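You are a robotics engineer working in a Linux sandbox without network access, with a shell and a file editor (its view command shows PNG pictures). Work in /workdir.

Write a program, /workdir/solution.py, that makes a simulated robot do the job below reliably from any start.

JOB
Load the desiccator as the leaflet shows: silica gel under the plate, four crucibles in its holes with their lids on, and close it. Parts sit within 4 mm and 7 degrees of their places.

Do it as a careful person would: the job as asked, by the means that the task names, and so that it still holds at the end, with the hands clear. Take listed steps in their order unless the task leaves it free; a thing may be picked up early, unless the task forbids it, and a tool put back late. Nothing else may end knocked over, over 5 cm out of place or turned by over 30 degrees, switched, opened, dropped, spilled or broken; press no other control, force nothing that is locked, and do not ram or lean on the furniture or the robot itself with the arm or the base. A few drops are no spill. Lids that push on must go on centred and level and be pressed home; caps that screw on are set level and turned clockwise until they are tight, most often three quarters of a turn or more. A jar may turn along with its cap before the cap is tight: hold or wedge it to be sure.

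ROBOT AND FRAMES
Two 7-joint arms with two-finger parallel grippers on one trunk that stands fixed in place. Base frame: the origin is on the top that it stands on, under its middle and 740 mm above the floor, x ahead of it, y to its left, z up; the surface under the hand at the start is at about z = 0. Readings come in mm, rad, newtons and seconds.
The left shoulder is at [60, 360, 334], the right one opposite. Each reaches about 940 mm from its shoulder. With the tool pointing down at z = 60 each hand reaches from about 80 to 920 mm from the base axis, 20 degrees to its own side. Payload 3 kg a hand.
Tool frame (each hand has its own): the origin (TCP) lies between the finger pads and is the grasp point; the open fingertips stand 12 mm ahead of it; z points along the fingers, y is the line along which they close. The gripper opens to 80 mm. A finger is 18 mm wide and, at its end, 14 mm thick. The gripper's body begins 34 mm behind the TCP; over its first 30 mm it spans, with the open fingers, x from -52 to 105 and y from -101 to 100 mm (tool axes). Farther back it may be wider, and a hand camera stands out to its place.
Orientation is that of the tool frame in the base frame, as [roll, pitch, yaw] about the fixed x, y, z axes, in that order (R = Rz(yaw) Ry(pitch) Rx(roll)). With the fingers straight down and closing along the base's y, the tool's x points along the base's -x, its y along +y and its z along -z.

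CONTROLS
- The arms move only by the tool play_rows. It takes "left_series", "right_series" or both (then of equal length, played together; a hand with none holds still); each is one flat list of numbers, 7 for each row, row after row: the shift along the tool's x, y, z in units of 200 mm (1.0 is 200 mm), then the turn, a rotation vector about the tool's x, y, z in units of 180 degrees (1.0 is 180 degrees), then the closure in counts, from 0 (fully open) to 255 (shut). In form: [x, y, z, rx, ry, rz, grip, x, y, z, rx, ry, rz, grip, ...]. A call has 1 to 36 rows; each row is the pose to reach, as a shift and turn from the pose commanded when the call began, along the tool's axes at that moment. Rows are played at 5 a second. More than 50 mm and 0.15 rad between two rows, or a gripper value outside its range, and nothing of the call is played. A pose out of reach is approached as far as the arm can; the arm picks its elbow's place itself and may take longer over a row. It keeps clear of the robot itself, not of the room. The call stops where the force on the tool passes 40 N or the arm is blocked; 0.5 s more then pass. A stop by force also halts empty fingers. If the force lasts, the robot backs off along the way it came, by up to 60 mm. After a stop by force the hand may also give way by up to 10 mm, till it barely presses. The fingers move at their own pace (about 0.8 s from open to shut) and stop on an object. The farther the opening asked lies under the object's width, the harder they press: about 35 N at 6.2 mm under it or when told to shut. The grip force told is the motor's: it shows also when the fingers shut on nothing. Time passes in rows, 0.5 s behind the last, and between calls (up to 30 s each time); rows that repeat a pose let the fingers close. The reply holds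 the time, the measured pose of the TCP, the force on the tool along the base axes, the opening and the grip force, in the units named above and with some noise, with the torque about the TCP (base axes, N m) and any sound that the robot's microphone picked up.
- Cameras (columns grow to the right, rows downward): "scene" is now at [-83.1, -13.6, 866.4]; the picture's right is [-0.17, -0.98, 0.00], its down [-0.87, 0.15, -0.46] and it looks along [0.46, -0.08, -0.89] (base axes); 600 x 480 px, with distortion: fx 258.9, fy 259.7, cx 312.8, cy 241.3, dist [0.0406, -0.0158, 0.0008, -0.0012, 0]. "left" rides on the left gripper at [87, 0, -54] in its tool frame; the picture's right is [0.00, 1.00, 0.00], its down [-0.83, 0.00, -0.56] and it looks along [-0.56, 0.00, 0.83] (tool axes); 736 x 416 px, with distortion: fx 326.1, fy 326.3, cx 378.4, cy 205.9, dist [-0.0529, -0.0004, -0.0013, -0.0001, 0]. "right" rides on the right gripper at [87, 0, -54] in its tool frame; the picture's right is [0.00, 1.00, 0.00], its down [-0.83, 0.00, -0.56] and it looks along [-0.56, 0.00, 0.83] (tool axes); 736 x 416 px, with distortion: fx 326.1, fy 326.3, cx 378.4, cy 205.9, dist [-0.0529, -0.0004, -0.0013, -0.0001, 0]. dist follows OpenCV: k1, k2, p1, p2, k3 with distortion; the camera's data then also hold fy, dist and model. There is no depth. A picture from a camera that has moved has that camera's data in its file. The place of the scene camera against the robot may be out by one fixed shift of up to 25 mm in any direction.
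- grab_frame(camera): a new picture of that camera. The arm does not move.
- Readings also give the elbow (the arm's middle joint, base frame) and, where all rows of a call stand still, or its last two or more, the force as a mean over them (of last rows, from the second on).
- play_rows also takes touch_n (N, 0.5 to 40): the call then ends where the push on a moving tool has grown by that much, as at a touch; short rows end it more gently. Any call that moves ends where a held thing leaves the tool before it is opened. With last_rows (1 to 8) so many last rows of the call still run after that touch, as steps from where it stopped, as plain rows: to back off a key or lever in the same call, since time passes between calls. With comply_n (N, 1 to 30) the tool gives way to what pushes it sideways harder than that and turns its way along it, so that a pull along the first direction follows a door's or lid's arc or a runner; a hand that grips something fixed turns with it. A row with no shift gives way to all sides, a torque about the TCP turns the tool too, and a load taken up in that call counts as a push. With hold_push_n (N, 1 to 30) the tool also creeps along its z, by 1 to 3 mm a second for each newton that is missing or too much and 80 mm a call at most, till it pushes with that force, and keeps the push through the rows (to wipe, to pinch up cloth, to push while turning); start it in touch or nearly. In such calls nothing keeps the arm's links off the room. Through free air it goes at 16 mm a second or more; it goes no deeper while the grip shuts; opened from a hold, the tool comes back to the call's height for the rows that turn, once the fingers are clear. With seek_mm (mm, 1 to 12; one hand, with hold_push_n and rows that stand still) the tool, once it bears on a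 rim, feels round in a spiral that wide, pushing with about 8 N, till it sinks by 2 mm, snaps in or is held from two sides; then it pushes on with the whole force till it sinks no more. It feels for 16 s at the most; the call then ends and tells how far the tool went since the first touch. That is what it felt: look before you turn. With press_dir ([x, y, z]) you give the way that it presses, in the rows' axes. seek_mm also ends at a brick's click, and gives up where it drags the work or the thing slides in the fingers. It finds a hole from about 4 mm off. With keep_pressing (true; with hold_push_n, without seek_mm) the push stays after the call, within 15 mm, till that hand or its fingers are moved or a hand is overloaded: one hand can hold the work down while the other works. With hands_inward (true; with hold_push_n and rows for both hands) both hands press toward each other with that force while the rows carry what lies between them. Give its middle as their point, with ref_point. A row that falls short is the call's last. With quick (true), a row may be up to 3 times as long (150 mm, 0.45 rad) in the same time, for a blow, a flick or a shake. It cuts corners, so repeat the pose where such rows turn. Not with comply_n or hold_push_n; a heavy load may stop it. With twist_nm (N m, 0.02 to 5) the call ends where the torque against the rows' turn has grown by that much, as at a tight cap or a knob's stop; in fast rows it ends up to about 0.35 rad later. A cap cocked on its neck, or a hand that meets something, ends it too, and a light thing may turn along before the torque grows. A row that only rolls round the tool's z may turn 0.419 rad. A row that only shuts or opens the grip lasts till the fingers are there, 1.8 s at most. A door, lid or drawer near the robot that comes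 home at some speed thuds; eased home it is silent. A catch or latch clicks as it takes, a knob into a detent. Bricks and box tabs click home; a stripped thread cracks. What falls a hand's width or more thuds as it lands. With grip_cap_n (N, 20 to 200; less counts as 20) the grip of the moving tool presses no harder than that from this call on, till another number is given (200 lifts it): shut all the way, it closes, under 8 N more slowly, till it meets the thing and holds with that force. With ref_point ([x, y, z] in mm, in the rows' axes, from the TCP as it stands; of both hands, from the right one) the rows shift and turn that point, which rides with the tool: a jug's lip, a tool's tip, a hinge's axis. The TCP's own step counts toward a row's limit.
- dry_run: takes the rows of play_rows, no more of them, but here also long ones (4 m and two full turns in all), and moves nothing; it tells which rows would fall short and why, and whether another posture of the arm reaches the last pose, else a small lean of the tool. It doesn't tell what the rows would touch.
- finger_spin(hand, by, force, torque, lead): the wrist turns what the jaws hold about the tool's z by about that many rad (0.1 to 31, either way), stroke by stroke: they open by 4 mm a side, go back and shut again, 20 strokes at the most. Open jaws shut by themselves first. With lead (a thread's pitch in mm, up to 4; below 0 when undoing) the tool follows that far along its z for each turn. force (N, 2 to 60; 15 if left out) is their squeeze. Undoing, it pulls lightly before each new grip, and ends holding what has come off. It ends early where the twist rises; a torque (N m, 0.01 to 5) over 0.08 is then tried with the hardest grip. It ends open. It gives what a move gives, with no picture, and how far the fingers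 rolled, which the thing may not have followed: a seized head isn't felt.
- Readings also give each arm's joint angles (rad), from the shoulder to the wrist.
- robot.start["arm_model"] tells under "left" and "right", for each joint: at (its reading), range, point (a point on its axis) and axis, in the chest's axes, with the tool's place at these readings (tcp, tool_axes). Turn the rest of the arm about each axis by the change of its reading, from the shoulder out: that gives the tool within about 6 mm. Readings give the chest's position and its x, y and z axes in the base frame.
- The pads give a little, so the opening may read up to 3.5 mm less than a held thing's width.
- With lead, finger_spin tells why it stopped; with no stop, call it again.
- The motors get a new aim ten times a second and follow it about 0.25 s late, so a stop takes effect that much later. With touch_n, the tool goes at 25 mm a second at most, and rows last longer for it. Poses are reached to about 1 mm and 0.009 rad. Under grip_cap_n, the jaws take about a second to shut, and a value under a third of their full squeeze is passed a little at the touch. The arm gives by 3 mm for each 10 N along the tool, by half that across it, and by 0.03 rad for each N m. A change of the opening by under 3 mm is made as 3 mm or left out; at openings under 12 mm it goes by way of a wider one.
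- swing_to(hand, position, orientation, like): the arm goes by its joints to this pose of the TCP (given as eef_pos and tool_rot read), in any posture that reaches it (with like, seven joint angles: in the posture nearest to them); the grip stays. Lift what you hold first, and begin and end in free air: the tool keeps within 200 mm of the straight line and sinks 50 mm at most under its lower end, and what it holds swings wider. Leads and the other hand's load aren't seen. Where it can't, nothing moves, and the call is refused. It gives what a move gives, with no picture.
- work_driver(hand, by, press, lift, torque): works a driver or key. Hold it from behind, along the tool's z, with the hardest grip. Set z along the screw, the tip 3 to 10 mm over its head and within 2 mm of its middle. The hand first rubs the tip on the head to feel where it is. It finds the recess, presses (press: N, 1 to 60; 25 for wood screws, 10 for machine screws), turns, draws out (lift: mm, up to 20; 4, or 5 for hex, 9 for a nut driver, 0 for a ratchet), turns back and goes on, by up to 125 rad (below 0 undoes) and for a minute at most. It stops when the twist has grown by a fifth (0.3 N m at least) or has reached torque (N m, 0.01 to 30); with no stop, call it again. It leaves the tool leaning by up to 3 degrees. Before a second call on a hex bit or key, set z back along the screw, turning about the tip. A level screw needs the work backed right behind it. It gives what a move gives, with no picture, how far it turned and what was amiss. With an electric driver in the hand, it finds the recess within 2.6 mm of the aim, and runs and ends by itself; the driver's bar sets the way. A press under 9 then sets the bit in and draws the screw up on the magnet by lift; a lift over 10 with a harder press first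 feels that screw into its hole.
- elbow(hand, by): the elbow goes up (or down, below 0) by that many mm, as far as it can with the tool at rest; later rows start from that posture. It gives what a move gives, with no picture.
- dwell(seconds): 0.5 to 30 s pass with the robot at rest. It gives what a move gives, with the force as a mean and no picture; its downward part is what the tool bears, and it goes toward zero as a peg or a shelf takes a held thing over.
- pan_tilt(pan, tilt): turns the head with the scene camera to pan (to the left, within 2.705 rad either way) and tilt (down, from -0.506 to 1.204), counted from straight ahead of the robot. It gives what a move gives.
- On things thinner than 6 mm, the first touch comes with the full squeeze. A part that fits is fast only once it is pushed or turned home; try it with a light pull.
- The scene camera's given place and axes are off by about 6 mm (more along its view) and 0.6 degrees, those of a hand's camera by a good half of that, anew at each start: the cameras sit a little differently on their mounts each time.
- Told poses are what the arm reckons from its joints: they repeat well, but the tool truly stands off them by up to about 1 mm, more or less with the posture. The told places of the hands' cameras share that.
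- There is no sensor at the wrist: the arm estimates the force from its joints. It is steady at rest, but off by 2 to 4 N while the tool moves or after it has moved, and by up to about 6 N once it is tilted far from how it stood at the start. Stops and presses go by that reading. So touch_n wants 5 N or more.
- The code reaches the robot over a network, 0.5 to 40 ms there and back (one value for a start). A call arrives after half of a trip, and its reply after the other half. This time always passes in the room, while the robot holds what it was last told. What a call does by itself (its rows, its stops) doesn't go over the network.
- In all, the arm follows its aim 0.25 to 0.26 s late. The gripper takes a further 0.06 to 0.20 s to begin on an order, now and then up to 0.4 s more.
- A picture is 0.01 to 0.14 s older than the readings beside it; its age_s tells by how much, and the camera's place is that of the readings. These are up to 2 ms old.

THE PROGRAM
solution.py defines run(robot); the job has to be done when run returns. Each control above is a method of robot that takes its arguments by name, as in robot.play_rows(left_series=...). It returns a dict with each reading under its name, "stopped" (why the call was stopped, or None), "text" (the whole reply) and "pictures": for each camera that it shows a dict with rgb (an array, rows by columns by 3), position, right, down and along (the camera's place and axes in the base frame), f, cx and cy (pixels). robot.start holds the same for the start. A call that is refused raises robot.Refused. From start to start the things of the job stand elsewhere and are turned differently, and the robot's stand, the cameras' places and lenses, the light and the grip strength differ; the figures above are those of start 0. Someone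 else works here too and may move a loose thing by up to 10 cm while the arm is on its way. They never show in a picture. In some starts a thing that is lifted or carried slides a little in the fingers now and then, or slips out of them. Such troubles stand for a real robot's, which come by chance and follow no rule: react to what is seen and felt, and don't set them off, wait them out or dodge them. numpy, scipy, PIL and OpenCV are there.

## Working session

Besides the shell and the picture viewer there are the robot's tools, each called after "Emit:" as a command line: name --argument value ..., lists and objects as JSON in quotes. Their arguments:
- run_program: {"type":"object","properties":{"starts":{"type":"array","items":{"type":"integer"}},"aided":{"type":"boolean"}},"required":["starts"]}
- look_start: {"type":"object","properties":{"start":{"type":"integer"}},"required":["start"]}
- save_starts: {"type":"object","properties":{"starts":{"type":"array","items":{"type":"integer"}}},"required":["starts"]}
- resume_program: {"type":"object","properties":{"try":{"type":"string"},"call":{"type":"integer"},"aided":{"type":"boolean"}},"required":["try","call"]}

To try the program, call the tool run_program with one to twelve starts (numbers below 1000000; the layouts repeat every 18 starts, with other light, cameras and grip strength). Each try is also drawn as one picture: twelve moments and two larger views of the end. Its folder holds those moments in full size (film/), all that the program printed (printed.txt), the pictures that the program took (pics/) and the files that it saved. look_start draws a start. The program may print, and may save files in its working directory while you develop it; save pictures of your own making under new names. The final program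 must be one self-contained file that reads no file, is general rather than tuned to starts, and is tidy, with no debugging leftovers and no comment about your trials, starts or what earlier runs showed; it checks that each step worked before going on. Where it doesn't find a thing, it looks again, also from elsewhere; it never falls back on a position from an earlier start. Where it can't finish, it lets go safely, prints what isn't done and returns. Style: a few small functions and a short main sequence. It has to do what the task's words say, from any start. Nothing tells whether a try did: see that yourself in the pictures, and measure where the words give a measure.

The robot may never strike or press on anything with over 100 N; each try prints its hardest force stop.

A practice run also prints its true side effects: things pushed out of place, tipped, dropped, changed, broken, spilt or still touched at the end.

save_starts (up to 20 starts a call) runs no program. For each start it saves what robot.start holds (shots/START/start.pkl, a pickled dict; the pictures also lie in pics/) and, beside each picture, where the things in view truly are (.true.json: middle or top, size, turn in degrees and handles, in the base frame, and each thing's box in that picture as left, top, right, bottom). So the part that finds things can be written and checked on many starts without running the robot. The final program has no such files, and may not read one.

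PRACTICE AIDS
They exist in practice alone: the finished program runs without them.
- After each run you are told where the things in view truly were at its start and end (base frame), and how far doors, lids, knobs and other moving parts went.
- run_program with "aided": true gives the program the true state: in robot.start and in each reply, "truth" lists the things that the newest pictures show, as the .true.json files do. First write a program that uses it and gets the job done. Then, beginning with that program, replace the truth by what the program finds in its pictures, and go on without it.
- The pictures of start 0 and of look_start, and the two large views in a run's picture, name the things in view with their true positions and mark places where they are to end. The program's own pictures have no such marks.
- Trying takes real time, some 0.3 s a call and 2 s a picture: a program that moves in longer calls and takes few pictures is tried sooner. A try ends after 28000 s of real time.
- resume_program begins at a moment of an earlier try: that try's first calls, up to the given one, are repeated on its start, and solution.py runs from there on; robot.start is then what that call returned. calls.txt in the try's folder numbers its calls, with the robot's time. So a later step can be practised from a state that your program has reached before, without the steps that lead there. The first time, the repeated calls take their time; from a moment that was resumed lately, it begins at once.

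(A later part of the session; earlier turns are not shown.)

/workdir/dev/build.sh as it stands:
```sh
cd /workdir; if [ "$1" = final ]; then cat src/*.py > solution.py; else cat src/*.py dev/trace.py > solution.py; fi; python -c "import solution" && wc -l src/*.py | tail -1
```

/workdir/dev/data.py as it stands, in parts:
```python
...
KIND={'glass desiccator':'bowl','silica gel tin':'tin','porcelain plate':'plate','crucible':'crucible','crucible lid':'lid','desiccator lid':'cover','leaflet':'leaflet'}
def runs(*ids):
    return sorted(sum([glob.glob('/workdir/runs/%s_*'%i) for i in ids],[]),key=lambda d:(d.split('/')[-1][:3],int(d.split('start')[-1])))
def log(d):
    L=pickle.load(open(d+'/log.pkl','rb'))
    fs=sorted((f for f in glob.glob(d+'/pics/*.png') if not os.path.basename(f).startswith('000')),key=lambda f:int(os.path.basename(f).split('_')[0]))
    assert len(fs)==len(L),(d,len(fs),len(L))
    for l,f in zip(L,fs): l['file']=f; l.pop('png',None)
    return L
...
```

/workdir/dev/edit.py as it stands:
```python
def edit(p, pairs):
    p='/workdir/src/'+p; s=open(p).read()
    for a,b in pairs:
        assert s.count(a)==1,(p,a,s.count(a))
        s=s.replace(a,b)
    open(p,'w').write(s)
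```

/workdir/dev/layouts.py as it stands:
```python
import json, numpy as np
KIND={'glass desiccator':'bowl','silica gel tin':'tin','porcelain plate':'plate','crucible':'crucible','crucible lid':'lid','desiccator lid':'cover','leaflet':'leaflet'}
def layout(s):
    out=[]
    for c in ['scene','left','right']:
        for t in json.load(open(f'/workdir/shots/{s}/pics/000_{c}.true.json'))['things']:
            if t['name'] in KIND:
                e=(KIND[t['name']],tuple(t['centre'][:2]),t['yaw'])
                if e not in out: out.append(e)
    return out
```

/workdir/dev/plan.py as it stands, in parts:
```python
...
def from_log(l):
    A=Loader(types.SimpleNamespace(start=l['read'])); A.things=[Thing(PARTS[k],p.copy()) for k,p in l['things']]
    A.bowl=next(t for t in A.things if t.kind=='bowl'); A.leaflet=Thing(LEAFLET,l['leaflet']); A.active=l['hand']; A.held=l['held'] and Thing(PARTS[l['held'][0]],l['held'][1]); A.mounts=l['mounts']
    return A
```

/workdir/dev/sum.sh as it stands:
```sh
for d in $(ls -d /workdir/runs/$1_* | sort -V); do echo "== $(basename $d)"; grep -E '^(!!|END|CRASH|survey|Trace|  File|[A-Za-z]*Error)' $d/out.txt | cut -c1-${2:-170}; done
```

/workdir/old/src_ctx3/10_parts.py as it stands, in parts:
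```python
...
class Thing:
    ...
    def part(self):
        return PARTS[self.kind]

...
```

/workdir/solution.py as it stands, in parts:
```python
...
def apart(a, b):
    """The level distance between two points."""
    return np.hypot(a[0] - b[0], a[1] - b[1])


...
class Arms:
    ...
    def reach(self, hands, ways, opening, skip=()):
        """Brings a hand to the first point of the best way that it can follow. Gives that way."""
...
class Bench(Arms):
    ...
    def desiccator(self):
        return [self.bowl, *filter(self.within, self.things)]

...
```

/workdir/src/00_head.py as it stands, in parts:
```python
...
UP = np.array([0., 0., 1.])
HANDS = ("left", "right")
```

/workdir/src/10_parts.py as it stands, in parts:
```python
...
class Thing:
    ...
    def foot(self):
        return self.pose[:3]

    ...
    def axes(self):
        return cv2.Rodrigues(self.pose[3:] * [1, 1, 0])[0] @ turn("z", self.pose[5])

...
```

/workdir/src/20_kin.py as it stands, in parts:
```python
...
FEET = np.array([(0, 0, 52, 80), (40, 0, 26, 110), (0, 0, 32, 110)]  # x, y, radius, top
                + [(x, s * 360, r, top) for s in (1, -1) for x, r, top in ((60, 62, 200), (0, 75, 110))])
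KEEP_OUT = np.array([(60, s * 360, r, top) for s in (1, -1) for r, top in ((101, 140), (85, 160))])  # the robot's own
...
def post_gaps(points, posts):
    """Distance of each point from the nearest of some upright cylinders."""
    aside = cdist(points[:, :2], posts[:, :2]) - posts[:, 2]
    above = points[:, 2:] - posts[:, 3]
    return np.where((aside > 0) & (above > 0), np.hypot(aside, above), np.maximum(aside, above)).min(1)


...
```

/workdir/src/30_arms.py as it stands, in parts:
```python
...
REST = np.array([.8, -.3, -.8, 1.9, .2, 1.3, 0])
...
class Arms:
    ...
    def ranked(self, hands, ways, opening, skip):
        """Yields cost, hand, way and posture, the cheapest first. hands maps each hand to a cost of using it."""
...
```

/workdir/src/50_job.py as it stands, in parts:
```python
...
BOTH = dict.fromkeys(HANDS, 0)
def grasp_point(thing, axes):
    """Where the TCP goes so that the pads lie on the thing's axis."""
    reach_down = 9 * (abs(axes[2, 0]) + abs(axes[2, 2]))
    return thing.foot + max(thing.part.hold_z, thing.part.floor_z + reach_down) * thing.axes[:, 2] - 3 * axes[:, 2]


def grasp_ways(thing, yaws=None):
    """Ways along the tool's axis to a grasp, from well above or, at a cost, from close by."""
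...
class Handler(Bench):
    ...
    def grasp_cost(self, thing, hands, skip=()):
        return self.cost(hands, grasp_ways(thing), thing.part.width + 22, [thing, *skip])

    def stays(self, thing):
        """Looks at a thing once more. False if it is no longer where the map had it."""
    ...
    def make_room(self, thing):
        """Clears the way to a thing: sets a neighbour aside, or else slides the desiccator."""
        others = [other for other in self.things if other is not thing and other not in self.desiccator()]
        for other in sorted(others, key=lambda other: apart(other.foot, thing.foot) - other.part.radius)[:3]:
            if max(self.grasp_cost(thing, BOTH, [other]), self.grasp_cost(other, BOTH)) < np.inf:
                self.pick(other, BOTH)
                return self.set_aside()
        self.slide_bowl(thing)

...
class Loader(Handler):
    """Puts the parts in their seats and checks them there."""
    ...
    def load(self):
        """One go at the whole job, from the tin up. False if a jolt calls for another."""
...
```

Emit:
run_program --starts '[260,300,301,302,303,304,305,306,307,308,309,310]' --aided true

```text
start 260: the program ran to its end; ended at 468 s after 335 calls; force stops 0; side effects: none; picture: runs/044_start260/film.png
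truly, at the start (base frame, mm): glass desiccator middle [251.0, -141.0, 46.0], turned -88.0 degrees; silica gel tin middle [182.0, 46.0, 12.0], turned -49.0 degrees; porcelain plate middle [449.0, 113.0, 24.0], turned 178.0 degrees; crucible middle [398.0, -16.0, 19.0], turned 137.0 degrees; crucible lid middle [521.0, -129.0, 12.0], turned -2.0 degrees; crucible middle [611.0, 198.0, 19.0], turned -92.0 degrees; crucible lid middle [423.0, -145.0, 12.0], turned 131.0 degrees; crucible middle [223.0, 174.0, 19.0], turned 64.0 degrees; crucible lid middle [269.0, -374.0, 12.0], turned -91.0 degrees; crucible middle [313.0, 256.0, 19.0], turned 126.0 degrees; crucible lid middle [175.0, -294.0, 12.0], turned 39.0 degrees; desiccator lid middle [441.0, -363.0, 38.0], turned 93.0 degrees; leaflet middle [684.0, -88.0, 133.0], turned -93.0 degrees
truly, at the end (base frame, mm): glass desiccator middle [263.0, -105.0, 46.0], turned -91.0 degrees; porcelain plate middle [263.0, -103.0, 66.0], turned 91.0 degrees; crucible lid middle [298.0, -134.0, 75.0], turned 108.0 degrees; crucible middle [297.0, -136.0, 51.0], turned 75.0 degrees; crucible lid middle [229.0, -70.0, 75.0], turned -50.0 degrees; crucible middle [295.0, -69.0, 50.0], turned -52.0 degrees; crucible lid middle [295.0, -69.0, 75.0], turned 167.0 degrees; crucible lid middle [230.0, -137.0, 75.0], turned -136.0 degrees; desiccator lid middle [263.0, -105.0, 130.0], turned 78.0 degrees
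The desiccator is loaded and closed.

start 300: the program ran to its end; ended at 753 s after 582 calls; force stops 0; side effects: none; picture: runs/044_start300/film.png
truly, at the start (base frame, mm): glass desiccator middle [346.0, -177.0, 46.0], turned 89.0 degrees; silica gel tin middle [162.0, -122.0, 12.0], turned -89.0 degrees; porcelain plate middle [488.0, 23.0, 24.0], turned 90.0 degrees; crucible middle [213.0, 18.0, 19.0], turned 24.0 degrees; crucible middle [337.0, -26.0, 19.0], turned 45.0 degrees; crucible lid middle [471.0, -592.0, 12.0], turned 176.0 degrees; crucible middle [165.0, 214.0, 19.0], turned 67.0 degrees; crucible lid middle [315.0, -482.0, 12.0], turned -119.0 degrees; crucible middle [579.0, 146.0, 19.0], turned 171.0 degrees; crucible lid middle [226.0, -321.0, 12.0], turned 8.0 degrees; desiccator lid middle [457.0, -385.0, 38.0], turned 177.0 degrees; leaflet middle [713.0, -124.0, 133.0], turned -92.0 degrees
truly, at the end (base frame, mm): glass desiccator middle [346.0, -177.0, 46.0], turned 89.0 degrees; porcelain plate middle [346.0, -176.0, 66.0], turned 1.0 degrees; crucible middle [378.0, -142.0, 50.0], turned 158.0 degrees; crucible lid middle [87.0, -475.0, 12.0], turned 47.0 degrees; crucible middle [313.0, -210.0, 51.0], turned -135.0 degrees; crucible lid middle [378.0, -208.0, 75.0], turned 157.0 degrees; crucible middle [312.0, -143.0, 51.0], turned 40.0 degrees; crucible lid middle [311.0, -143.0, 75.0], turned -34.0 degrees; crucible middle [379.0, -209.0, 51.0], turned -163.0 degrees; crucible lid middle [377.0, -143.0, 75.0], turned 55.0 degrees; desiccator lid middle [457.0, -385.0, 38.0], turned 177.0 degrees
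Stopped: no arm gets at the lid. Not in place: lid, cover.

start 301: the program ran to its end; ended at 455 s after 321 calls; force stops 0; side effects: none; picture: runs/044_start301/film.png
truly, at the start (base frame, mm): glass desiccator middle [390.0, -39.0, 46.0], turned 94.0 degrees; silica gel tin middle [352.0, 331.0, 12.0], turned 19.0 degrees; porcelain plate middle [468.0, 185.0, 24.0], turned 106.0 degrees; crucible middle [268.0, 209.0, 19.0], turned 100.0 degrees; crucible lid middle [372.0, -455.0, 12.0], turned 20.0 degrees; crucible middle [92.0, 92.0, 19.0], turned 122.0 degrees; crucible lid middle [256.0, -210.0, 12.0], turned -48.0 degrees; crucible middle [472.0, 328.0, 19.0], turned 112.0 degrees; crucible lid middle [183.0, -22.0, 12.0], turned -9.0 degrees; crucible middle [369.0, 436.0, 19.0], turned -33.0 degrees; crucible lid middle [162.0, -274.0, 12.0], turned -28.0 degrees; desiccator lid middle [419.0, -253.0, 38.0], turned -89.0 degrees; leaflet middle [706.0, 69.0, 133.0], turned -96.0 degrees
truly, at the end (base frame, mm): glass desiccator middle [391.0, -39.0, 46.0], turned 94.0 degrees; porcelain plate middle [389.0, -39.0, 66.0], turned -2.0 degrees; crucible lid middle [422.0, -7.0, 75.0], turned 143.0 degrees; crucible lid middle [357.0, -5.0, 75.0], turned -80.0 degrees; crucible lid middle [420.0, -73.0, 75.0], turned 78.0 degrees; crucible middle [357.0, -5.0, 50.0], turned 21.0 degrees; crucible lid middle [356.0, -71.0, 75.0], turned -18.0 degrees; desiccator lid middle [391.0, -39.0, 130.0], turned -89.0 degrees
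The desiccator is loaded and closed.

start 302: the program ran to its end; ended at 458 s after 343 calls; force stops 0; side effects: none; picture: runs/044_start302/film.png
truly, at the start (base frame, mm): glass desiccator middle [370.0, -154.0, 46.0], turned 5.0 degrees; silica gel tin middle [141.0, 63.0, 12.0], turned -46.0 degrees; porcelain plate middle [468.0, 117.0, 24.0], turned 127.0 degrees; crucible middle [505.0, 322.0, 19.0], turned -126.0 degrees; crucible middle [203.0, -39.0, 19.0], turned 69.0 degrees; crucible lid middle [190.0, -136.0, 12.0], turned 99.0 degrees; crucible middle [230.0, 142.0, 19.0], turned -153.0 degrees; crucible lid middle [158.0, -230.0, 12.0], turned -64.0 degrees; crucible middle [262.0, 39.0, 19.0], turned -34.0 degrees; crucible lid middle [257.0, -511.0, 12.0], turned -90.0 degrees; desiccator lid middle [410.0, -406.0, 38.0], turned 93.0 degrees; leaflet middle [697.0, -116.0, 133.0], turned -91.0 degrees
truly, at the end (base frame, mm): glass desiccator middle [370.0, -154.0, 46.0], turned 5.0 degrees; porcelain plate middle [368.0, -154.0, 66.0], turned 0.0 degrees; crucible middle [402.0, -121.0, 50.0], turned 7.0 degrees; crucible lid middle [335.0, -187.0, 75.0], turned 121.0 degrees; crucible lid middle [401.0, -188.0, 75.0], turned -157.0 degrees; crucible lid middle [401.0, -121.0, 75.0], turned -50.0 degrees; crucible lid middle [335.0, -121.0, 75.0], turned 167.0 degrees; desiccator lid middle [371.0, -154.0, 130.0], turned -147.0 degrees
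The desiccator is loaded and closed.

start 303: the program ran to its end; ended at 551 s after 398 calls; force stops 0; side effects: none; picture: runs/044_start303/film.png
truly, at the start (base frame, mm): glass desiccator middle [285.0, -141.0, 46.0], turned 91.0 degrees; silica gel tin middle [101.0, -50.0, 12.0], turned -52.0 degrees; porcelain plate middle [379.0, 54.0, 24.0], turned 93.0 degrees; crucible middle [251.0, 135.0, 19.0], turned -114.0 degrees; crucible lid middle [125.0, -148.0, 12.0], turned -136.0 degrees; crucible middle [600.0, 167.0, 19.0], turned 48.0 degrees; crucible lid middle [303.0, -547.0, 12.0], turned 118.0 degrees; crucible middle [338.0, 281.0, 19.0], turned -19.0 degrees; crucible lid middle [216.0, -335.0, 12.0], turned 97.0 degrees; crucible middle [132.0, 120.0, 19.0], turned 36.0 degrees; desiccator lid middle [391.0, -375.0, 38.0], turned 75.0 degrees; leaflet middle [644.0, -144.0, 133.0], turned -87.0 degrees
truly, at the end (base frame, mm): glass desiccator middle [285.0, -141.0, 46.0], turned 91.0 degrees; porcelain plate middle [284.0, -141.0, 66.0], turned 0.0 degrees; crucible middle [251.0, -107.0, 50.0], turned -143.0 degrees; crucible lid middle [317.0, -174.0, 75.0], turned 28.0 degrees; crucible lid middle [318.0, -107.0, 75.0], turned -51.0 degrees; crucible middle [318.0, -108.0, 50.0], turned 37.0 degrees; crucible lid middle [252.0, -107.0, 75.0], turned -145.0 degrees; crucible lid middle [251.0, -174.0, 75.0], turned -159.0 degrees; desiccator lid middle [285.0, -140.0, 130.0], turned -180.0 degrees
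The desiccator is loaded and closed.

start 304: the program ran to its end; ended at 439 s after 315 calls; force stops 0; side effects: none; picture: runs/044_start304/film.png
truly, at the start (base frame, mm): glass desiccator middle [333.0, -101.0, 46.0], turned 94.0 degrees; silica gel tin middle [117.0, -51.0, 12.0], turned -99.0 degrees; porcelain plate middle [527.0, 242.0, 24.0], turned 40.0 degrees; crucible middle [557.0, -152.0, 19.0], turned -94.0 degrees; crucible lid middle [299.0, 45.0, 12.0], turned -163.0 degrees; crucible middle [176.0, 218.0, 19.0], turned -143.0 degrees; crucible lid middle [143.0, -226.0, 12.0], turned 94.0 degrees; crucible middle [414.0, 59.0, 19.0], turned -20.0 degrees; crucible lid middle [186.0, -146.0, 12.0], turned -17.0 degrees; crucible middle [330.0, 188.0, 19.0], turned 66.0 degrees; crucible lid middle [509.0, -547.0, 12.0], turned 8.0 degrees; desiccator lid middle [448.0, -331.0, 38.0], turned 96.0 degrees; leaflet middle [706.0, -203.0, 133.0], turned -90.0 degrees; bottle cap middle [925.0, -592.0, 197.0], turned -102.0 degrees
truly, at the end (base frame, mm): glass desiccator middle [333.0, -101.0, 46.0], turned 93.0 degrees; porcelain plate middle [333.0, -100.0, 66.0], turned -91.0 degrees; crucible middle [367.0, -67.0, 51.0], turned 102.0 degrees; crucible lid middle [301.0, -67.0, 75.0], turned -75.0 degrees; crucible lid middle [366.0, -67.0, 75.0], turned 50.0 degrees; crucible lid middle [300.0, -131.0, 75.0], turned 40.0 degrees; crucible lid middle [366.0, -132.0, 75.0], turned -22.0 degrees; desiccator lid middle [333.0, -101.0, 130.0], turned 96.0 degrees
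The desiccator is loaded and closed.

start 305: the program ran to its end; ended at 489 s after 368 calls; force stops 0; side effects: none; picture: runs/044_start305/film.png
truly, at the start (base frame, mm): glass desiccator middle [358.0, -78.0, 46.0], turned -13.0 degrees; silica gel tin middle [148.0, 134.0, 12.0], turned -87.0 degrees; porcelain plate middle [500.0, 209.0, 24.0], turned -92.0 degrees; crucible middle [350.0, 434.0, 19.0], turned 79.0 degrees; crucible lid middle [85.0, -210.0, 12.0], turned 30.0 degrees; crucible middle [315.0, 353.0, 19.0], turned -3.0 degrees; crucible lid middle [525.0, -55.0, 12.0], turned -51.0 degrees; crucible middle [194.0, 274.0, 19.0], turned 164.0 degrees; crucible lid middle [135.0, -119.0, 12.0], turned -87.0 degrees; crucible middle [588.0, 379.0, 19.0], turned 139.0 degrees; crucible lid middle [348.0, -467.0, 12.0], turned -148.0 degrees; desiccator lid middle [555.0, -445.0, 38.0], turned -180.0 degrees; leaflet middle [706.0, 26.0, 133.0], turned -94.0 degrees
truly, at the end (base frame, mm): glass desiccator middle [357.0, -78.0, 46.0], turned -13.0 degrees; porcelain plate middle [356.0, -79.0, 66.0], turned 179.0 degrees; crucible lid middle [322.0, -112.0, 75.0], turned 89.0 degrees; crucible lid middle [390.0, -47.0, 75.0], turned -36.0 degrees; crucible lid middle [388.0, -113.0, 75.0], turned -121.0 degrees; crucible middle [389.0, -46.0, 50.0], turned -158.0 degrees; crucible lid middle [323.0, -46.0, 75.0], turned -146.0 degrees; desiccator lid middle [357.0, -79.0, 130.0], turned -179.0 degrees
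The desiccator is loaded and closed.

start 306: the program ran to its end; ended at 493 s after 363 calls; force stops 0; side effects: none; picture: runs/044_start306/film.png
truly, at the start (base frame, mm): glass desiccator middle [354.0, -130.0, 46.0], turned 90.0 degrees; silica gel tin middle [500.0, -183.0, 12.0], turned -169.0 degrees; porcelain plate middle [409.0, 69.0, 24.0], turned 16.0 degrees; crucible middle [465.0, 332.0, 19.0], turned -85.0 degrees; crucible lid middle [98.0, -243.0, 12.0], turned -106.0 degrees; crucible middle [182.0, -22.0, 19.0], turned 146.0 degrees; crucible lid middle [181.0, -153.0, 12.0], turned 132.0 degrees; crucible middle [696.0, 93.0, 19.0], turned -38.0 degrees; crucible lid middle [417.0, -547.0, 12.0], turned 61.0 degrees; crucible middle [390.0, 217.0, 19.0], turned 111.0 degrees; desiccator lid middle [401.0, -343.0, 38.0], turned 82.0 degrees; leaflet middle [694.0, -199.0, 133.0], turned -93.0 degrees
truly, at the end (base frame, mm): glass desiccator middle [354.0, -130.0, 46.0], turned 90.0 degrees; porcelain plate middle [354.0, -129.0, 66.0], turned -90.0 degrees; crucible lid middle [323.0, -163.0, 75.0], turned -31.0 degrees; crucible lid middle [388.0, -162.0, 75.0], turned -121.0 degrees; crucible lid middle [387.0, -97.0, 75.0], turned 152.0 degrees; crucible middle [321.0, -95.0, 51.0], turned 141.0 degrees; crucible lid middle [321.0, -96.0, 75.0], turned 124.0 degrees; desiccator lid middle [355.0, -130.0, 130.0], turned 82.0 degrees
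The desiccator is loaded and closed.

start 307: the program ran to its end; ended at 449 s after 336 calls; force stops 0; side effects: none; picture: runs/044_start307/film.png
truly, at the start (base frame, mm): glass desiccator middle [367.0, -39.0, 46.0], turned 97.0 degrees; silica gel tin middle [150.0, 70.0, 12.0], turned 70.0 degrees; porcelain plate middle [463.0, 191.0, 24.0], turned 123.0 degrees; crucible middle [188.0, 157.0, 19.0], turned 2.0 degrees; crucible lid middle [177.0, -99.0, 12.0], turned -138.0 degrees; crucible middle [272.0, 311.0, 19.0], turned -144.0 degrees; crucible lid middle [304.0, -482.0, 12.0], turned -14.0 degrees; crucible middle [481.0, 349.0, 19.0], turned 78.0 degrees; crucible lid middle [198.0, -270.0, 12.0], turned 66.0 degrees; crucible middle [459.0, 417.0, 19.0], turned -11.0 degrees; crucible lid middle [322.0, -263.0, 12.0], turned -85.0 degrees; desiccator lid middle [455.0, -265.0, 38.0], turned 90.0 degrees; leaflet middle [694.0, -118.0, 133.0], turned -86.0 degrees; bottle cap middle [925.0, -492.0, 197.0], turned -102.0 degrees; reagent bottle middle [925.0, -492.0, 139.0], turned -102.0 degrees
truly, at the end (base frame, mm): glass desiccator middle [367.0, -39.0, 46.0], turned 96.0 degrees; porcelain plate middle [366.0, -41.0, 66.0], turned 88.0 degrees; crucible lid middle [397.0, -75.0, 75.0], turned -157.0 degrees; crucible lid middle [332.0, -7.0, 75.0], turned 150.0 degrees; crucible middle [331.0, -73.0, 51.0], turned -43.0 degrees; crucible lid middle [401.0, -10.0, 75.0], turned 48.0 degrees; crucible middle [334.0, -7.0, 50.0], turned -160.0 degrees; crucible lid middle [331.0, -73.0, 75.0], turned -132.0 degrees; desiccator lid middle [367.0, -39.0, 130.0], turned 91.0 degrees
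The desiccator is loaded and closed.

start 308: the program ran to its end; ended at 421 s after 319 calls; force stops 0; side effects: none; picture: runs/044_start308/film.png
truly, at the start (base frame, mm): glass desiccator middle [496.0, -159.0, 46.0], turned -68.0 degrees; silica gel tin middle [484.0, 73.0, 12.0], turned -78.0 degrees; porcelain plate middle [258.0, 101.0, 24.0], turned -169.0 degrees; crucible middle [213.0, -77.0, 19.0], turned 138.0 degrees; crucible lid middle [674.0, -96.0, 12.0], turned 159.0 degrees; crucible middle [123.0, 130.0, 19.0], turned 94.0 degrees; crucible lid middle [803.0, 171.0, 12.0], turned -53.0 degrees; crucible middle [126.0, -206.0, 19.0], turned 123.0 degrees; crucible lid middle [777.0, -197.0, 12.0], turned -26.0 degrees; crucible middle [96.0, -107.0, 19.0], turned -120.0 degrees; crucible lid middle [811.0, -44.0, 12.0], turned 173.0 degrees; desiccator lid middle [653.0, 81.0, 38.0], turned 180.0 degrees; leaflet middle [412.0, 353.0, 133.0], turned -3.0 degrees
truly, at the end (base frame, mm): glass desiccator middle [496.0, -159.0, 46.0], turned -68.0 degrees; porcelain plate middle [496.0, -157.0, 66.0], turned 89.0 degrees; crucible middle [463.0, -123.0, 51.0], turned -74.0 degrees; crucible lid middle [464.0, -122.0, 75.0], turned 56.0 degrees; crucible lid middle [528.0, -190.0, 75.0], turned -157.0 degrees; crucible middle [529.0, -124.0, 50.0], turned 82.0 degrees; crucible lid middle [530.0, -124.0, 75.0], turned 34.0 degrees; crucible middle [462.0, -190.0, 51.0], turned 133.0 degrees; crucible lid middle [464.0, -189.0, 75.0], turned -129.0 degrees; desiccator lid middle [496.0, -159.0, 130.0], turned 179.0 degrees
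The desiccator is loaded and closed.

start 309: the program ran to its end; ended at 509 s after 371 calls; force stops 0; side effects: none; picture: runs/044_start309/film.png
truly, at the start (base frame, mm): glass desiccator middle [309.0, -156.0, 46.0], turned 91.0 degrees; silica gel tin middle [219.0, 127.0, 12.0], turned -174.0 degrees; porcelain plate middle [355.0, 56.0, 24.0], turned -167.0 degrees; crucible middle [296.0, 198.0, 19.0], turned -84.0 degrees; crucible lid middle [340.0, -557.0, 12.0], turned 119.0 degrees; crucible middle [465.0, 272.0, 19.0], turned -160.0 degrees; crucible lid middle [216.0, -335.0, 12.0], turned 54.0 degrees; crucible middle [336.0, 281.0, 19.0], turned -144.0 degrees; crucible lid middle [88.0, -196.0, 12.0], turned -59.0 degrees; crucible middle [78.0, 60.0, 19.0], turned 132.0 degrees; desiccator lid middle [405.0, -365.0, 38.0], turned 90.0 degrees; leaflet middle [628.0, -182.0, 133.0], turned -93.0 degrees; bottle cap middle [875.0, -592.0, 197.0], turned -102.0 degrees
truly, at the end (base frame, mm): glass desiccator middle [308.0, -156.0, 46.0], turned 91.0 degrees; porcelain plate middle [310.0, -156.0, 66.0], turned 90.0 degrees; crucible middle [343.0, -123.0, 50.0], turned 23.0 degrees; crucible lid middle [343.0, -123.0, 75.0], turned -137.0 degrees; crucible lid middle [276.0, -122.0, 75.0], turned 157.0 degrees; crucible middle [276.0, -123.0, 51.0], turned -174.0 degrees; crucible lid middle [342.0, -188.0, 75.0], turned 152.0 degrees; crucible lid middle [277.0, -189.0, 75.0], turned 18.0 degrees; desiccator lid middle [308.0, -154.0, 130.0], turned 0.0 degrees
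The desiccator is loaded and closed.

start 310: the program ran to its end; ended at 473 s after 345 calls; force stops 0; side effects: none; picture: runs/044_start310/film.png
truly, at the start (base frame, mm): glass desiccator middle [350.0, -130.0, 46.0], turned 90.0 degrees; silica gel tin middle [510.0, -137.0, 12.0], turned -31.0 degrees; porcelain plate middle [460.0, 85.0, 24.0], turned 110.0 degrees; crucible middle [361.0, 233.0, 19.0], turned -39.0 degrees; crucible lid middle [173.0, -216.0, 12.0], turned -91.0 degrees; crucible middle [185.0, 29.0, 19.0], turned 40.0 degrees; crucible lid middle [232.0, -337.0, 12.0], turned -156.0 degrees; crucible middle [194.0, -81.0, 19.0], turned 78.0 degrees; crucible middle [636.0, 210.0, 19.0], turned -154.0 degrees; crucible lid middle [389.0, -551.0, 12.0], turned 137.0 degrees; desiccator lid middle [421.0, -378.0, 38.0], turned 100.0 degrees; leaflet middle [692.0, -165.0, 133.0], turned -83.0 degrees
truly, at the end (base frame, mm): glass desiccator middle [350.0, -130.0, 46.0], turned 90.0 degrees; porcelain plate middle [349.0, -131.0, 66.0], turned 0.0 degrees; crucible lid middle [382.0, -98.0, 75.0], turned -121.0 degrees; crucible middle [383.0, -98.0, 50.0], turned 97.0 degrees; crucible lid middle [382.0, -164.0, 75.0], turned 128.0 degrees; crucible lid middle [316.0, -163.0, 75.0], turned 110.0 degrees; crucible lid middle [317.0, -98.0, 75.0], turned -132.0 degrees; desiccator lid middle [349.0, -130.0, 130.0], turned -140.0 degrees
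The desiccator is loaded and closed.
```

```bash
cd /workdir && bash dev/sum.sh 044 150 | grep -v Refused | head -90; python dev/judge.py 044; python - <<'E'
import sys; sys.path.insert(0,'dev')
from layouts import layout
print([(k,[round(x) for x in p]) for k,p,y in layout(12) if k=='lid'])
E
```

```text
== 044_start260
survey t64 12 pic 11 call 51  []
!! slid lid [ 175.7 -293.3    0. ] [ 261.9 -103.6    0. ] (array([-1.1,  2.4,  0. ]), 0)
!! miss lower lid dz 7.3 touch held [10.6 -0.3 24.1] [-25.8  -0.2] (array([-4. , -0.2, -6.4]), 1)
END placed 11 t468 real 535 cpu 39 {'play_rows': 219, 'swing_to': 163, 'dry_run': 4, 'pic': 52} pics 67
== 044_start300
survey t64 12 pic 11 call 51  []
!! Setback no arm gets at the lid clear_ways/slide_bowl:lid [ 345.4 -178.8  235.2] t64 pic 11 call 51
!! Setback no arm gets at the lid fetch/make_room:lid/slide_bowl:lid [ 346.7 -176.1  234.4] t380 pic 53 call 272
survey t410 12 pic 59 call 298  []
!! Setback no arm gets at the lid fetch/make_room:lid/slide_bowl:lid [519.9 299.4 400.5] t410 pic 59 call 298
survey t444 12 pic 65 call 326  []
!! Setback no arm gets at the lid fetch/make_room:lid/slide_bowl:lid [ 520.9 -299.8  399.9] t444 pic 65 call 326
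survey t477 12 pic 71 call 354  []
!! Setback no arm gets at the lid fetch/make_room:lid/slide_bowl:lid [520.3 299.4 400.2] t477 pic 71 call 354
survey t510 12 pic 77 call 382  []
!! Setback no arm gets at the lid fetch/make_room:lid/slide_bowl:lid [ 519.9 -300.1  400. ] t510 pic 77 call 382
survey t543 12 pic 83 call 410  []
!! Setback no arm gets at the lid fetch/make_room:lid/slide_bowl:lid [520.1 300.5 399.9] t543 pic 83 call 410
survey t576 12 pic 89 call 438  []
!! Setback no arm gets at the lid fetch/make_room:lid/slide_bowl:lid [ 520.8 -299.9  399.4] t576 pic 89 call 438
survey t610 12 pic 95 call 466  []
!! Setback no arm gets at the lid fetch/make_room:lid/slide_bowl:lid [520.3 298.9 399.5] t610 pic 95 call 466
survey t643 12 pic 101 call 494  []
!! Setback no arm gets at the lid fetch/make_room:lid/slide_bowl:lid [ 520.6 -300.   399.8] t643 pic 101 call 494
survey t676 12 pic 107 call 522  []
!! Setback no arm gets at the lid fetch/make_room:lid/slide_bowl:lid [519.9 299.5 400.3] t676 pic 107 call 522
survey t710 12 pic 113 call 550  []
!! Setback no arm gets at the lid fetch/make_room:lid/slide_bowl:lid [ 521.  -299.6  399.8] t710 pic 113 call 550
survey t743 12 pic 119 call 578  []
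!! Setback no arm gets at the lid fetch/make_room:lid/slide_bowl:lid [520.  299.6 400.2] t743 pic 119 call 578
END placed 9 t753 real 740 cpu 77 {'play_rows': 199, 'swing_to': 321, 'dry_run': 12, 'pic': 79} pics 120
== 044_start301
survey t64 12 pic 11 call 50  []
END placed 11 t455 real 503 cpu 33 {'play_rows': 206, 'swing_to': 153, 'dry_run': 5, 'pic': 52} pics 65
== 044_start302
survey t61 12 pic 11 call 50  []
END placed 11 t458 real 501 cpu 30 {'play_rows': 209, 'swing_to': 156, 'dry_run': 4, 'pic': 54} pics 68
== 044_start303
survey t64 12 pic 11 call 52  []
END placed 11 t551 real 606 cpu 48 {'play_rows': 234, 'swing_to': 198, 'dry_run': 7, 'pic': 54} pics 74
== 044_start304
survey t61 12 pic 11 call 50  []
END placed 11 t439 real 493 cpu 37 {'play_rows': 201, 'swing_to': 139, 'dry_run': 5, 'pic': 50} pics 65
== 044_start305
survey t61 12 pic 11 call 50  []
!! no sits 0 tin [-1.9 -5.6  0. ] tilt 0 true [-2. -6.] 0 pic 16
!! centred [-0.5 -0.4  6. ]
END placed 11 t489 real 512 cpu 29 {'play_rows': 233, 'swing_to': 159, 'dry_run': 5, 'pic': 58} pics 73
== 044_start306
survey t61 12 pic 11 call 50  []
!! close_in plate [459.3  56.3   0. ] None pic 20
END placed 11 t493 real 556 cpu 44 {'play_rows': 231, 'swing_to': 161, 'dry_run': 5, 'pic': 56} pics 73
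== 044_start307
survey t61 12 pic 11 call 50  []
END placed 11 t449 real 498 cpu 26 {'play_rows': 213, 'swing_to': 149, 'dry_run': 5, 'pic': 52} pics 68
== 044_start308
survey t60 12 pic 11 call 50  []
END placed 11 t421 real 478 cpu 24 {'play_rows': 201, 'swing_to': 140, 'dry_run': 5, 'pic': 56} pics 65
== 044_start309
survey t64 12 pic 11 call 52  []
END placed 11 t509 real 568 cpu 40 {'play_rows': 229, 'swing_to': 181, 'dry_run': 7, 'pic': 54} pics 71
== 044_start310
survey t62 12 pic 11 call 50  []
!! close_in tin [531.2 -83.6   0. ] None pic 13
!! close_in tin [534.7 -74.2   0. ] None pic 14
END placed 11 t473 real 533 cpu 34 {'play_rows': 213, 'swing_to': 170, 'dry_run': 7, 'pic': 57} pics 68
044_start300 unfinished
tin 11 mm [1.  2.  2.2] deg [0. 0. 0.]
plate 11 mm [2.  2.  2.2] deg [0. 0. 0.]
cover 11 mm [1. 1. 2.] deg [0. 0. 0.]
cr 11 mm [0.8 0.9 0.9] deg [1. 2. 2.]
lid 11 mm [1.7 2.  2.4] deg [1. 2. 2.]
[('lid', [471, -592]), ('lid', [315, -482]), ('lid', [226, -321])]
```

View /workdir/runs/044_start300/film.png

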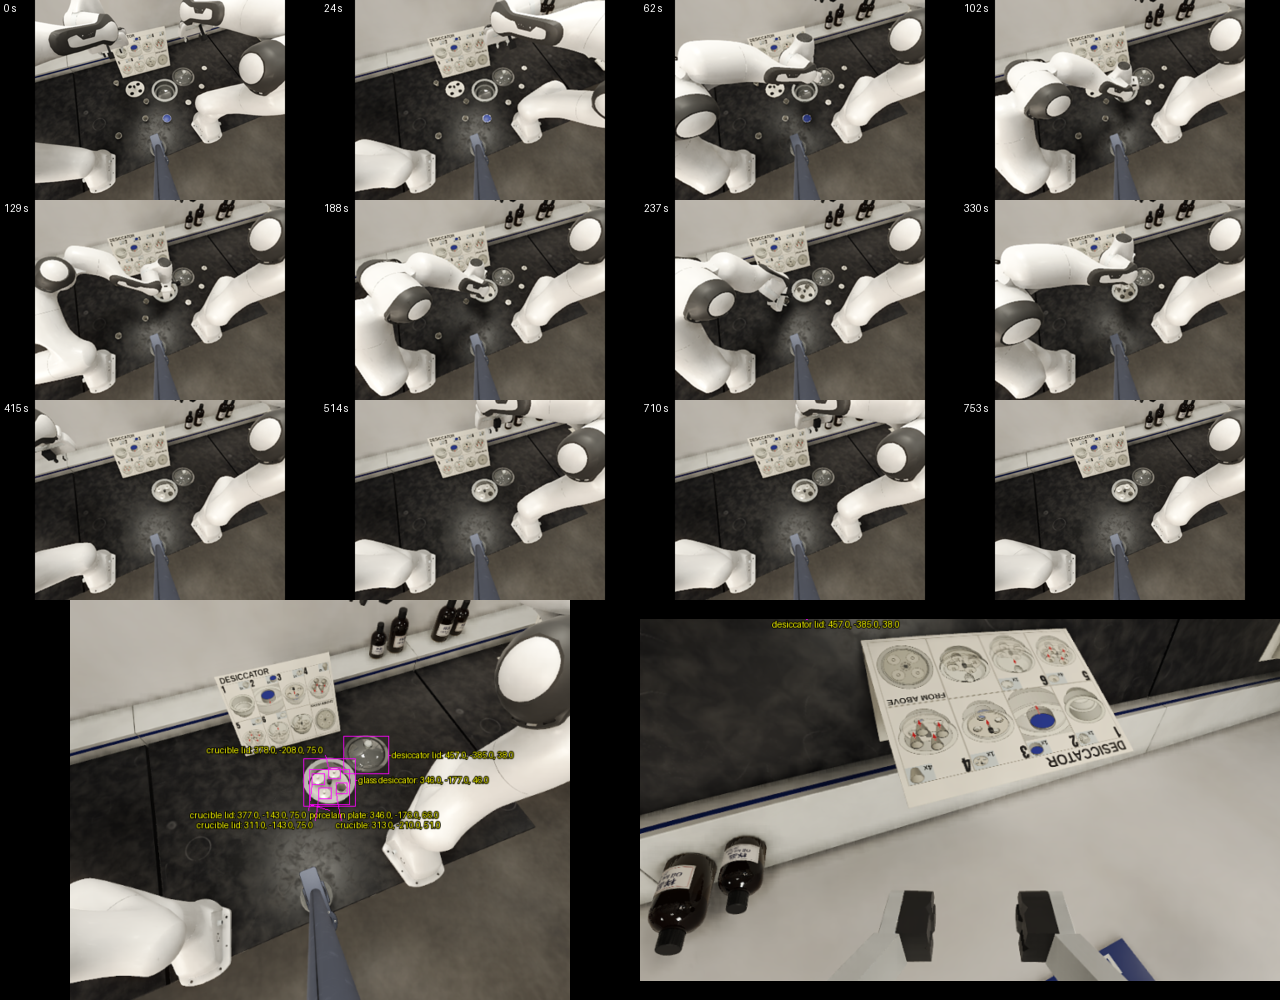

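```bash
cd /workdir && for d in runs/0[2-4]*_start*; do s=${d##*start}; if [ $((s%18)) = 12 ] && [ -f $d/out.txt ]; then echo $d $(grep -E 'pick lid \[ *(8|9)[0-9]\.' $d/out.txt) $(grep END $d/out.txt | cut -c1-20); fi; done; python - <<'E'
import sys; sys.path.insert(0,'dev')
from plan import *
import data
L=pickle.load(open('/workdir/runs/044_start300/log.pkl','rb'))
A=from_log(L[54])
t=[t for t in A.things if t.kind=='lid' and t.foot[2]<3][0]; print(t.foot)
for dx,dy in ((0,0),(2,0),(0,-2),(4,0),(0,-4),(4,-4),(8,0),(0,-8)):
    u=Thing(t.part,t.pose+[dx,dy,0,0,0,0]); A.things=[x for x in A.things if x is not t]
    R=list(A.ranked(BOTH,grasp_ways(u),u.part.width+22,[u]))
    print(dx,dy,len(R),[(round(r[0],1),r[1][0],round(np.degrees(np.arctan2(-r[2].axes[0,1],r[2].axes[1,1]))),round(np.degrees(np.arcsin(r[2].axes[2,0])))) for r in R[:5]])
E
```

```text
runs/026_start12 pick lid [ 87.7 -475.5 0. ] r lean -56 w10.5 t495 END placed 11 t573 r
runs/028_start102 pick lid [ 86.9 -474. 0. ] r lean -56 w10.6 t400 END placed 11 t489 r
runs/030_start228 pick lid [ 88.8 -474.1 0. ] r lean -56 w10.9 t420 END placed 11 t501 r
runs/034_start246 pick lid [ 89.1 -473.6 0. ] r lean -56 w10.5 t398 END placed 11 t476 r
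runs/044_start300 END placed 9 t753 re
[  82.8 -473.     0. ]
0 0 0 []
2 0 0 []
0 -2 0 []
4 0 0 []
0 -4 8 [(np.float64(16.2), 'r', -75, 56), (np.float64(16.2), 'r', -90, 56), (np.float64(16.5), 'r', -60, 56), (np.float64(17.6), 'r', -105, 56), (np.float64(18.2), 'r', -75, 56)]
4 -4 8 [(np.float64(15.0), 'r', -75, 56), (np.float64(15.1), 'r', -90, 56), (np.float64(15.3), 'r', -60, 56), (np.float64(17.0), 'r', -75, 56), (np.float64(17.1), 'r', -90, 56)]
8 0 0 []
0 -8 10 [(np.float64(12.7), 'r', -75, 56), (np.float64(12.7), 'r', -105, 56), (np.float64(12.7), 'r', -60, 56), (np.float64(13.3), 'r', -90, 56), (np.float64(14.7), 'r', -90, 56)]
```

```bash
cd /workdir && python - <<'E'
import sys; sys.path.insert(0,'dev')
import pickle,glob,numpy as np
from data import KIND,runs
E=[]
for d in runs('026','028','030','034','042','044'):
    try: L=pickle.load(open(d+'/log.pkl','rb'))
    except Exception: continue
    i=next((i for i,l in enumerate(L) if len(l['things'])==12),None)
    if i is None: continue
    T=[t for l in L[:i] for t in l['truth']]
    for k,p in L[i]['things']:
        c=[t for t in T if KIND.get(t['name'])==k]
        if not c: continue
        t=min(c,key=lambda t:np.hypot(*(t['centre'][:2]-p[:2]))); e=p[:2]-t['centre'][:2]
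        E.append(np.hypot(*e))
        if np.hypot(*e)>3.8 or (int(d.split('start')[1])%18==12 and t['centre'][0]<100): print(d[14:],k,t['centre'],e.round(1))
print(len(E),np.percentile(E,[50,90,99,100]))
E
cat > /tmp/marg.py <<'E'
import sys; sys.path.insert(0,'/workdir/dev')
from plan import *
import data
seen=set()
for d in data.runs('044','042','034'):
    s=int(d.split('start')[1])%18
    if s in seen: continue
    L=pickle.load(open(d+'/log.pkl','rb'))
    i=next((i for i,l in enumerate(L) if len(l['things'])==12),None)
    if i is None: continue
    seen.add(s); A=from_log(L[i]); A.held=None
    T=[t for l in L[:i] for t in l['truth']]
    allt=list(A.things); out=[]
    for t in allt:
        c=[x for x in T if data.KIND.get(x['name'])==t.kind]
        if c and t.kind!='bowl': t.foot[:2]=min(c,key=lambda x:np.hypot(*(x['centre'][:2]-t.foot[:2])))['centre'][:2]
    for h in HANDS: A.read[h+'_joint angles']=REST
    for t in allt:
        if t.kind=='bowl': continue
        near=min(post_gaps(t.foot[None]+20*UP,KEEP_OUT)[0],post_gaps(t.foot[None]+20*UP,FEET)[0])
        if near>110 and np.hypot(*t.foot[:2])<700: continue
        bad=0
        for a in np.radians(range(0,360,60)):
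            u=Thing(t.part,t.pose+[6*np.cos(a),6*np.sin(a),0,0,0,0]); A.things=[A.bowl]
            bad+=A.grasp_cost(u,BOTH)==np.inf
        if bad: out.append('%s(%d,%d):%d'%(t.kind,*t.foot[:2],bad))
    print(s,out,flush=True)
E
time python /tmp/marg.py
```

```text
026_start12 lid [87.0, -475.0, 12.0] [ 2.1 -0.9]
028_start102 lid [87.0, -475.0, 12.0] [0.2 0.1]
030_start228 lid [87.0, -475.0, 12.0] [2.7 0.6]
034_start246 lid [87.0, -475.0, 12.0] [ 2.8 -0.9]
042_start250 lid [509.0, -547.0, 12.0] [3.1 2.8]
044_start300 lid [471.0, -592.0, 12.0] [-4.8 -0.5]
044_start300 lid [87.0, -475.0, 12.0] [-4.2  2. ]
816 [0.82277999 1.69813843 3.08332045 4.87555326]
2 []
3 []
4 ['lid(140,-453):1']
5 []
6 []
7 []
8 ['lid(175,-294):6']
9 []
10 []
11 []
12 ['lid(87,-475):3']
15 []
13 []
14 []
16 []
17 []
0 ['lid(98,-243):1']
1 []
real	1m50.409s
user	1m50.517s
sys	0m0.072s
```

```bash
cd /workdir && grep -h 'lean -5[0-9]' runs/0[34]*_start*/out.txt | grep -v / | awk '{print $2}' | sort | uniq -c; python - <<'E'
import sys; sys.path.insert(0,'dev')
from edit import edit
edit('50_job.py',[('''    """Where the TCP goes so that the pads lie on the thing's axis."""
    reach_down = 9 * (abs(axes[2, 0]) + abs(axes[2, 2]))
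    return thing.foot + max(thing.part.hold_z, thing.part.floor_z + reach_down) * thing.axes[:, 2] - 3 * axes[:, 2]
''','''    """Where the TCP goes so that the pads lie on the thing's axis. Leaning flat into a tight spot, it stays short."""
    part, along = thing.part, axes[:, 2]
    height = max(part.hold_z, part.floor_z + 9 * (abs(axes[2, 0]) + abs(along[2])))
    short = np.array([9, 9, 3]) if along[2] > -.6 and not part.fallen else 3
    return thing.foot + height * thing.axes[:, 2] - short * along
''')])
E
bash dev/build.sh; sed -i 's/^    if s in seen: continue/    if s in seen or s not in (0,4,8,12,15): continue/' /tmp/marg.py; python /tmp/marg.py
```

```text
     10 lid
 1214 total
4 []
8 ['lid(175,-294):6']
12 ['lid(87,-475):1']
15 []
0 []
```

```bash
cd /workdir && python - <<'E'
import sys; sys.path.insert(0,'dev')
from edit import edit
edit('50_job.py',[('''        """Clears the way to a thing: sets a neighbour aside, or else slides the desiccator."""
''','''        """If a closer look bears out that a thing is barred, sets a neighbour aside or else slides the desiccator."""
        self.reach(BOTH, [replace(way, points=way.points[:1]) for way in grasp_ways(thing)], 80)
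        if not self.stays(thing) or self.grasp_cost(thing, BOTH) < np.inf:
            return
''')])
E
bash dev/build.sh; cat >> solution.py <<'E'
_cw = Loader.clear_ways
def _biased(A):
    _cw(A)
    if A.read['left_grip_width'] > 0:
        for t in A.things:
            if t.kind == 'lid' and apart(t.foot, (87, -475)) < 20 and abs(t.foot[0] - 82.8) > .5: t.foot[:2] = 85, -466
Loader.clear_ways = _biased
E
```

```text
 1217 total
```

Emit:
run_program --starts '[300,318,321,322]' --aided true

```text
start 300: the program ran to its end; ended at 530 s after 390 calls; force stops 0; side effects: none; picture: runs/045_start300/film.png
truly, at the start (base frame, mm): glass desiccator middle [346.0, -177.0, 46.0], turned 89.0 degrees; silica gel tin middle [162.0, -122.0, 12.0], turned -89.0 degrees; porcelain plate middle [488.0, 23.0, 24.0], turned 90.0 degrees; crucible middle [213.0, 18.0, 19.0], turned 24.0 degrees; crucible middle [337.0, -26.0, 19.0], turned 45.0 degrees; crucible lid middle [471.0, -592.0, 12.0], turned 176.0 degrees; crucible middle [165.0, 214.0, 19.0], turned 67.0 degrees; crucible lid middle [315.0, -482.0, 12.0], turned -119.0 degrees; crucible middle [579.0, 146.0, 19.0], turned 171.0 degrees; crucible lid middle [226.0, -321.0, 12.0], turned 8.0 degrees; desiccator lid middle [457.0, -385.0, 38.0], turned 177.0 degrees; leaflet middle [713.0, -124.0, 133.0], turned -92.0 degrees
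truly, at the end (base frame, mm): glass desiccator middle [346.0, -177.0, 46.0], turned 89.0 degrees; porcelain plate middle [346.0, -177.0, 66.0], turned 0.0 degrees; crucible middle [379.0, -144.0, 51.0], turned 163.0 degrees; crucible lid middle [313.0, -210.0, 75.0], turned -58.0 degrees; crucible lid middle [377.0, -210.0, 75.0], turned 159.0 degrees; crucible lid middle [311.0, -142.0, 75.0], turned -38.0 degrees; crucible lid middle [379.0, -144.0, 75.0], turned 56.0 degrees; desiccator lid middle [345.0, -177.0, 130.0], turned 162.0 degrees
The desiccator is loaded and closed.

start 318: the program ran to its end; ended at 483 s after 350 calls; force stops 0; side effects: none; picture: runs/045_start318/film.png
truly, at the start (base frame, mm): glass desiccator middle [346.0, -177.0, 46.0], turned 89.0 degrees; silica gel tin middle [162.0, -122.0, 12.0], turned -89.0 degrees; porcelain plate middle [488.0, 23.0, 24.0], turned 90.0 degrees; crucible middle [213.0, 18.0, 19.0], turned 24.0 degrees; crucible middle [337.0, -26.0, 19.0], turned 45.0 degrees; crucible lid middle [471.0, -592.0, 12.0], turned 176.0 degrees; crucible middle [165.0, 214.0, 19.0], turned 67.0 degrees; crucible lid middle [315.0, -482.0, 12.0], turned -119.0 degrees; crucible middle [579.0, 146.0, 19.0], turned 171.0 degrees; crucible lid middle [226.0, -321.0, 12.0], turned 8.0 degrees; desiccator lid middle [457.0, -385.0, 38.0], turned 177.0 degrees; leaflet middle [713.0, -124.0, 133.0], turned -92.0 degrees
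truly, at the end (base frame, mm): glass desiccator middle [346.0, -177.0, 46.0], turned 89.0 degrees; porcelain plate middle [346.0, -178.0, 66.0], turned 1.0 degrees; crucible middle [379.0, -144.0, 50.0], turned 83.0 degrees; crucible lid middle [314.0, -212.0, 75.0], turned -86.0 degrees; crucible lid middle [380.0, -211.0, 75.0], turned 160.0 degrees; crucible lid middle [312.0, -146.0, 75.0], turned -39.0 degrees; crucible lid middle [378.0, -144.0, 75.0], turned 56.0 degrees; desiccator lid middle [345.0, -178.0, 130.0], turned 147.0 degrees
The desiccator is loaded and closed.

start 321: the program ran to its end; ended at 602 s after 437 calls; force stops 0; side effects: none; picture: runs/045_start321/film.png
truly, at the start (base frame, mm): glass desiccator middle [285.0, -141.0, 46.0], turned 91.0 degrees; silica gel tin middle [101.0, -50.0, 12.0], turned -52.0 degrees; porcelain plate middle [379.0, 54.0, 24.0], turned 93.0 degrees; crucible middle [251.0, 135.0, 19.0], turned -114.0 degrees; crucible lid middle [125.0, -148.0, 12.0], turned -136.0 degrees; crucible middle [600.0, 167.0, 19.0], turned 48.0 degrees; crucible lid middle [303.0, -547.0, 12.0], turned 118.0 degrees; crucible middle [338.0, 281.0, 19.0], turned -19.0 degrees; crucible lid middle [216.0, -335.0, 12.0], turned 97.0 degrees; crucible middle [132.0, 120.0, 19.0], turned 36.0 degrees; desiccator lid middle [391.0, -375.0, 38.0], turned 75.0 degrees; leaflet middle [644.0, -144.0, 133.0], turned -87.0 degrees
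truly, at the end (base frame, mm): glass desiccator middle [285.0, -141.0, 46.0], turned 91.0 degrees; porcelain plate middle [285.0, -142.0, 66.0], turned -1.0 degrees; crucible lid middle [317.0, -175.0, 75.0], turned 28.0 degrees; crucible lid middle [319.0, -109.0, 75.0], turned -47.0 degrees; crucible middle [318.0, -109.0, 50.0], turned 37.0 degrees; crucible lid middle [252.0, -108.0, 75.0], turned -158.0 degrees; crucible lid middle [251.0, -174.0, 75.0], turned -160.0 degrees; desiccator lid middle [284.0, -141.0, 130.0], turned 74.0 degrees
The desiccator is loaded and closed.

start 322: the program ran to its end; ended at 469 s after 346 calls; force stops 0; side effects: none; picture: runs/045_start322/film.png
truly, at the start (base frame, mm): glass desiccator middle [333.0, -101.0, 46.0], turned 94.0 degrees; silica gel tin middle [117.0, -51.0, 12.0], turned -99.0 degrees; porcelain plate middle [527.0, 242.0, 24.0], turned 40.0 degrees; crucible middle [557.0, -152.0, 19.0], turned -94.0 degrees; crucible lid middle [299.0, 45.0, 12.0], turned -163.0 degrees; crucible middle [176.0, 218.0, 19.0], turned -143.0 degrees; crucible lid middle [143.0, -225.0, 12.0], turned 94.0 degrees; crucible middle [414.0, 59.0, 19.0], turned -20.0 degrees; crucible lid middle [186.0, -146.0, 12.0], turned -17.0 degrees; crucible middle [330.0, 188.0, 19.0], turned 66.0 degrees; crucible lid middle [509.0, -547.0, 12.0], turned 8.0 degrees; desiccator lid middle [448.0, -331.0, 38.0], turned 96.0 degrees; leaflet middle [706.0, -202.0, 133.0], turned -90.0 degrees
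truly, at the end (base frame, mm): glass desiccator middle [333.0, -101.0, 46.0], turned 94.0 degrees; porcelain plate middle [333.0, -102.0, 66.0], turned -87.0 degrees; crucible middle [364.0, -67.0, 51.0], turned 107.0 degrees; crucible lid middle [298.0, -70.0, 75.0], turned -64.0 degrees; crucible lid middle [363.0, -67.0, 75.0], turned 52.0 degrees; crucible lid middle [301.0, -136.0, 75.0], turned 60.0 degrees; crucible lid middle [367.0, -133.0, 75.0], turned -27.0 degrees; desiccator lid middle [334.0, -102.0, 130.0], turned 96.0 degrees
The desiccator is loaded and closed.
```

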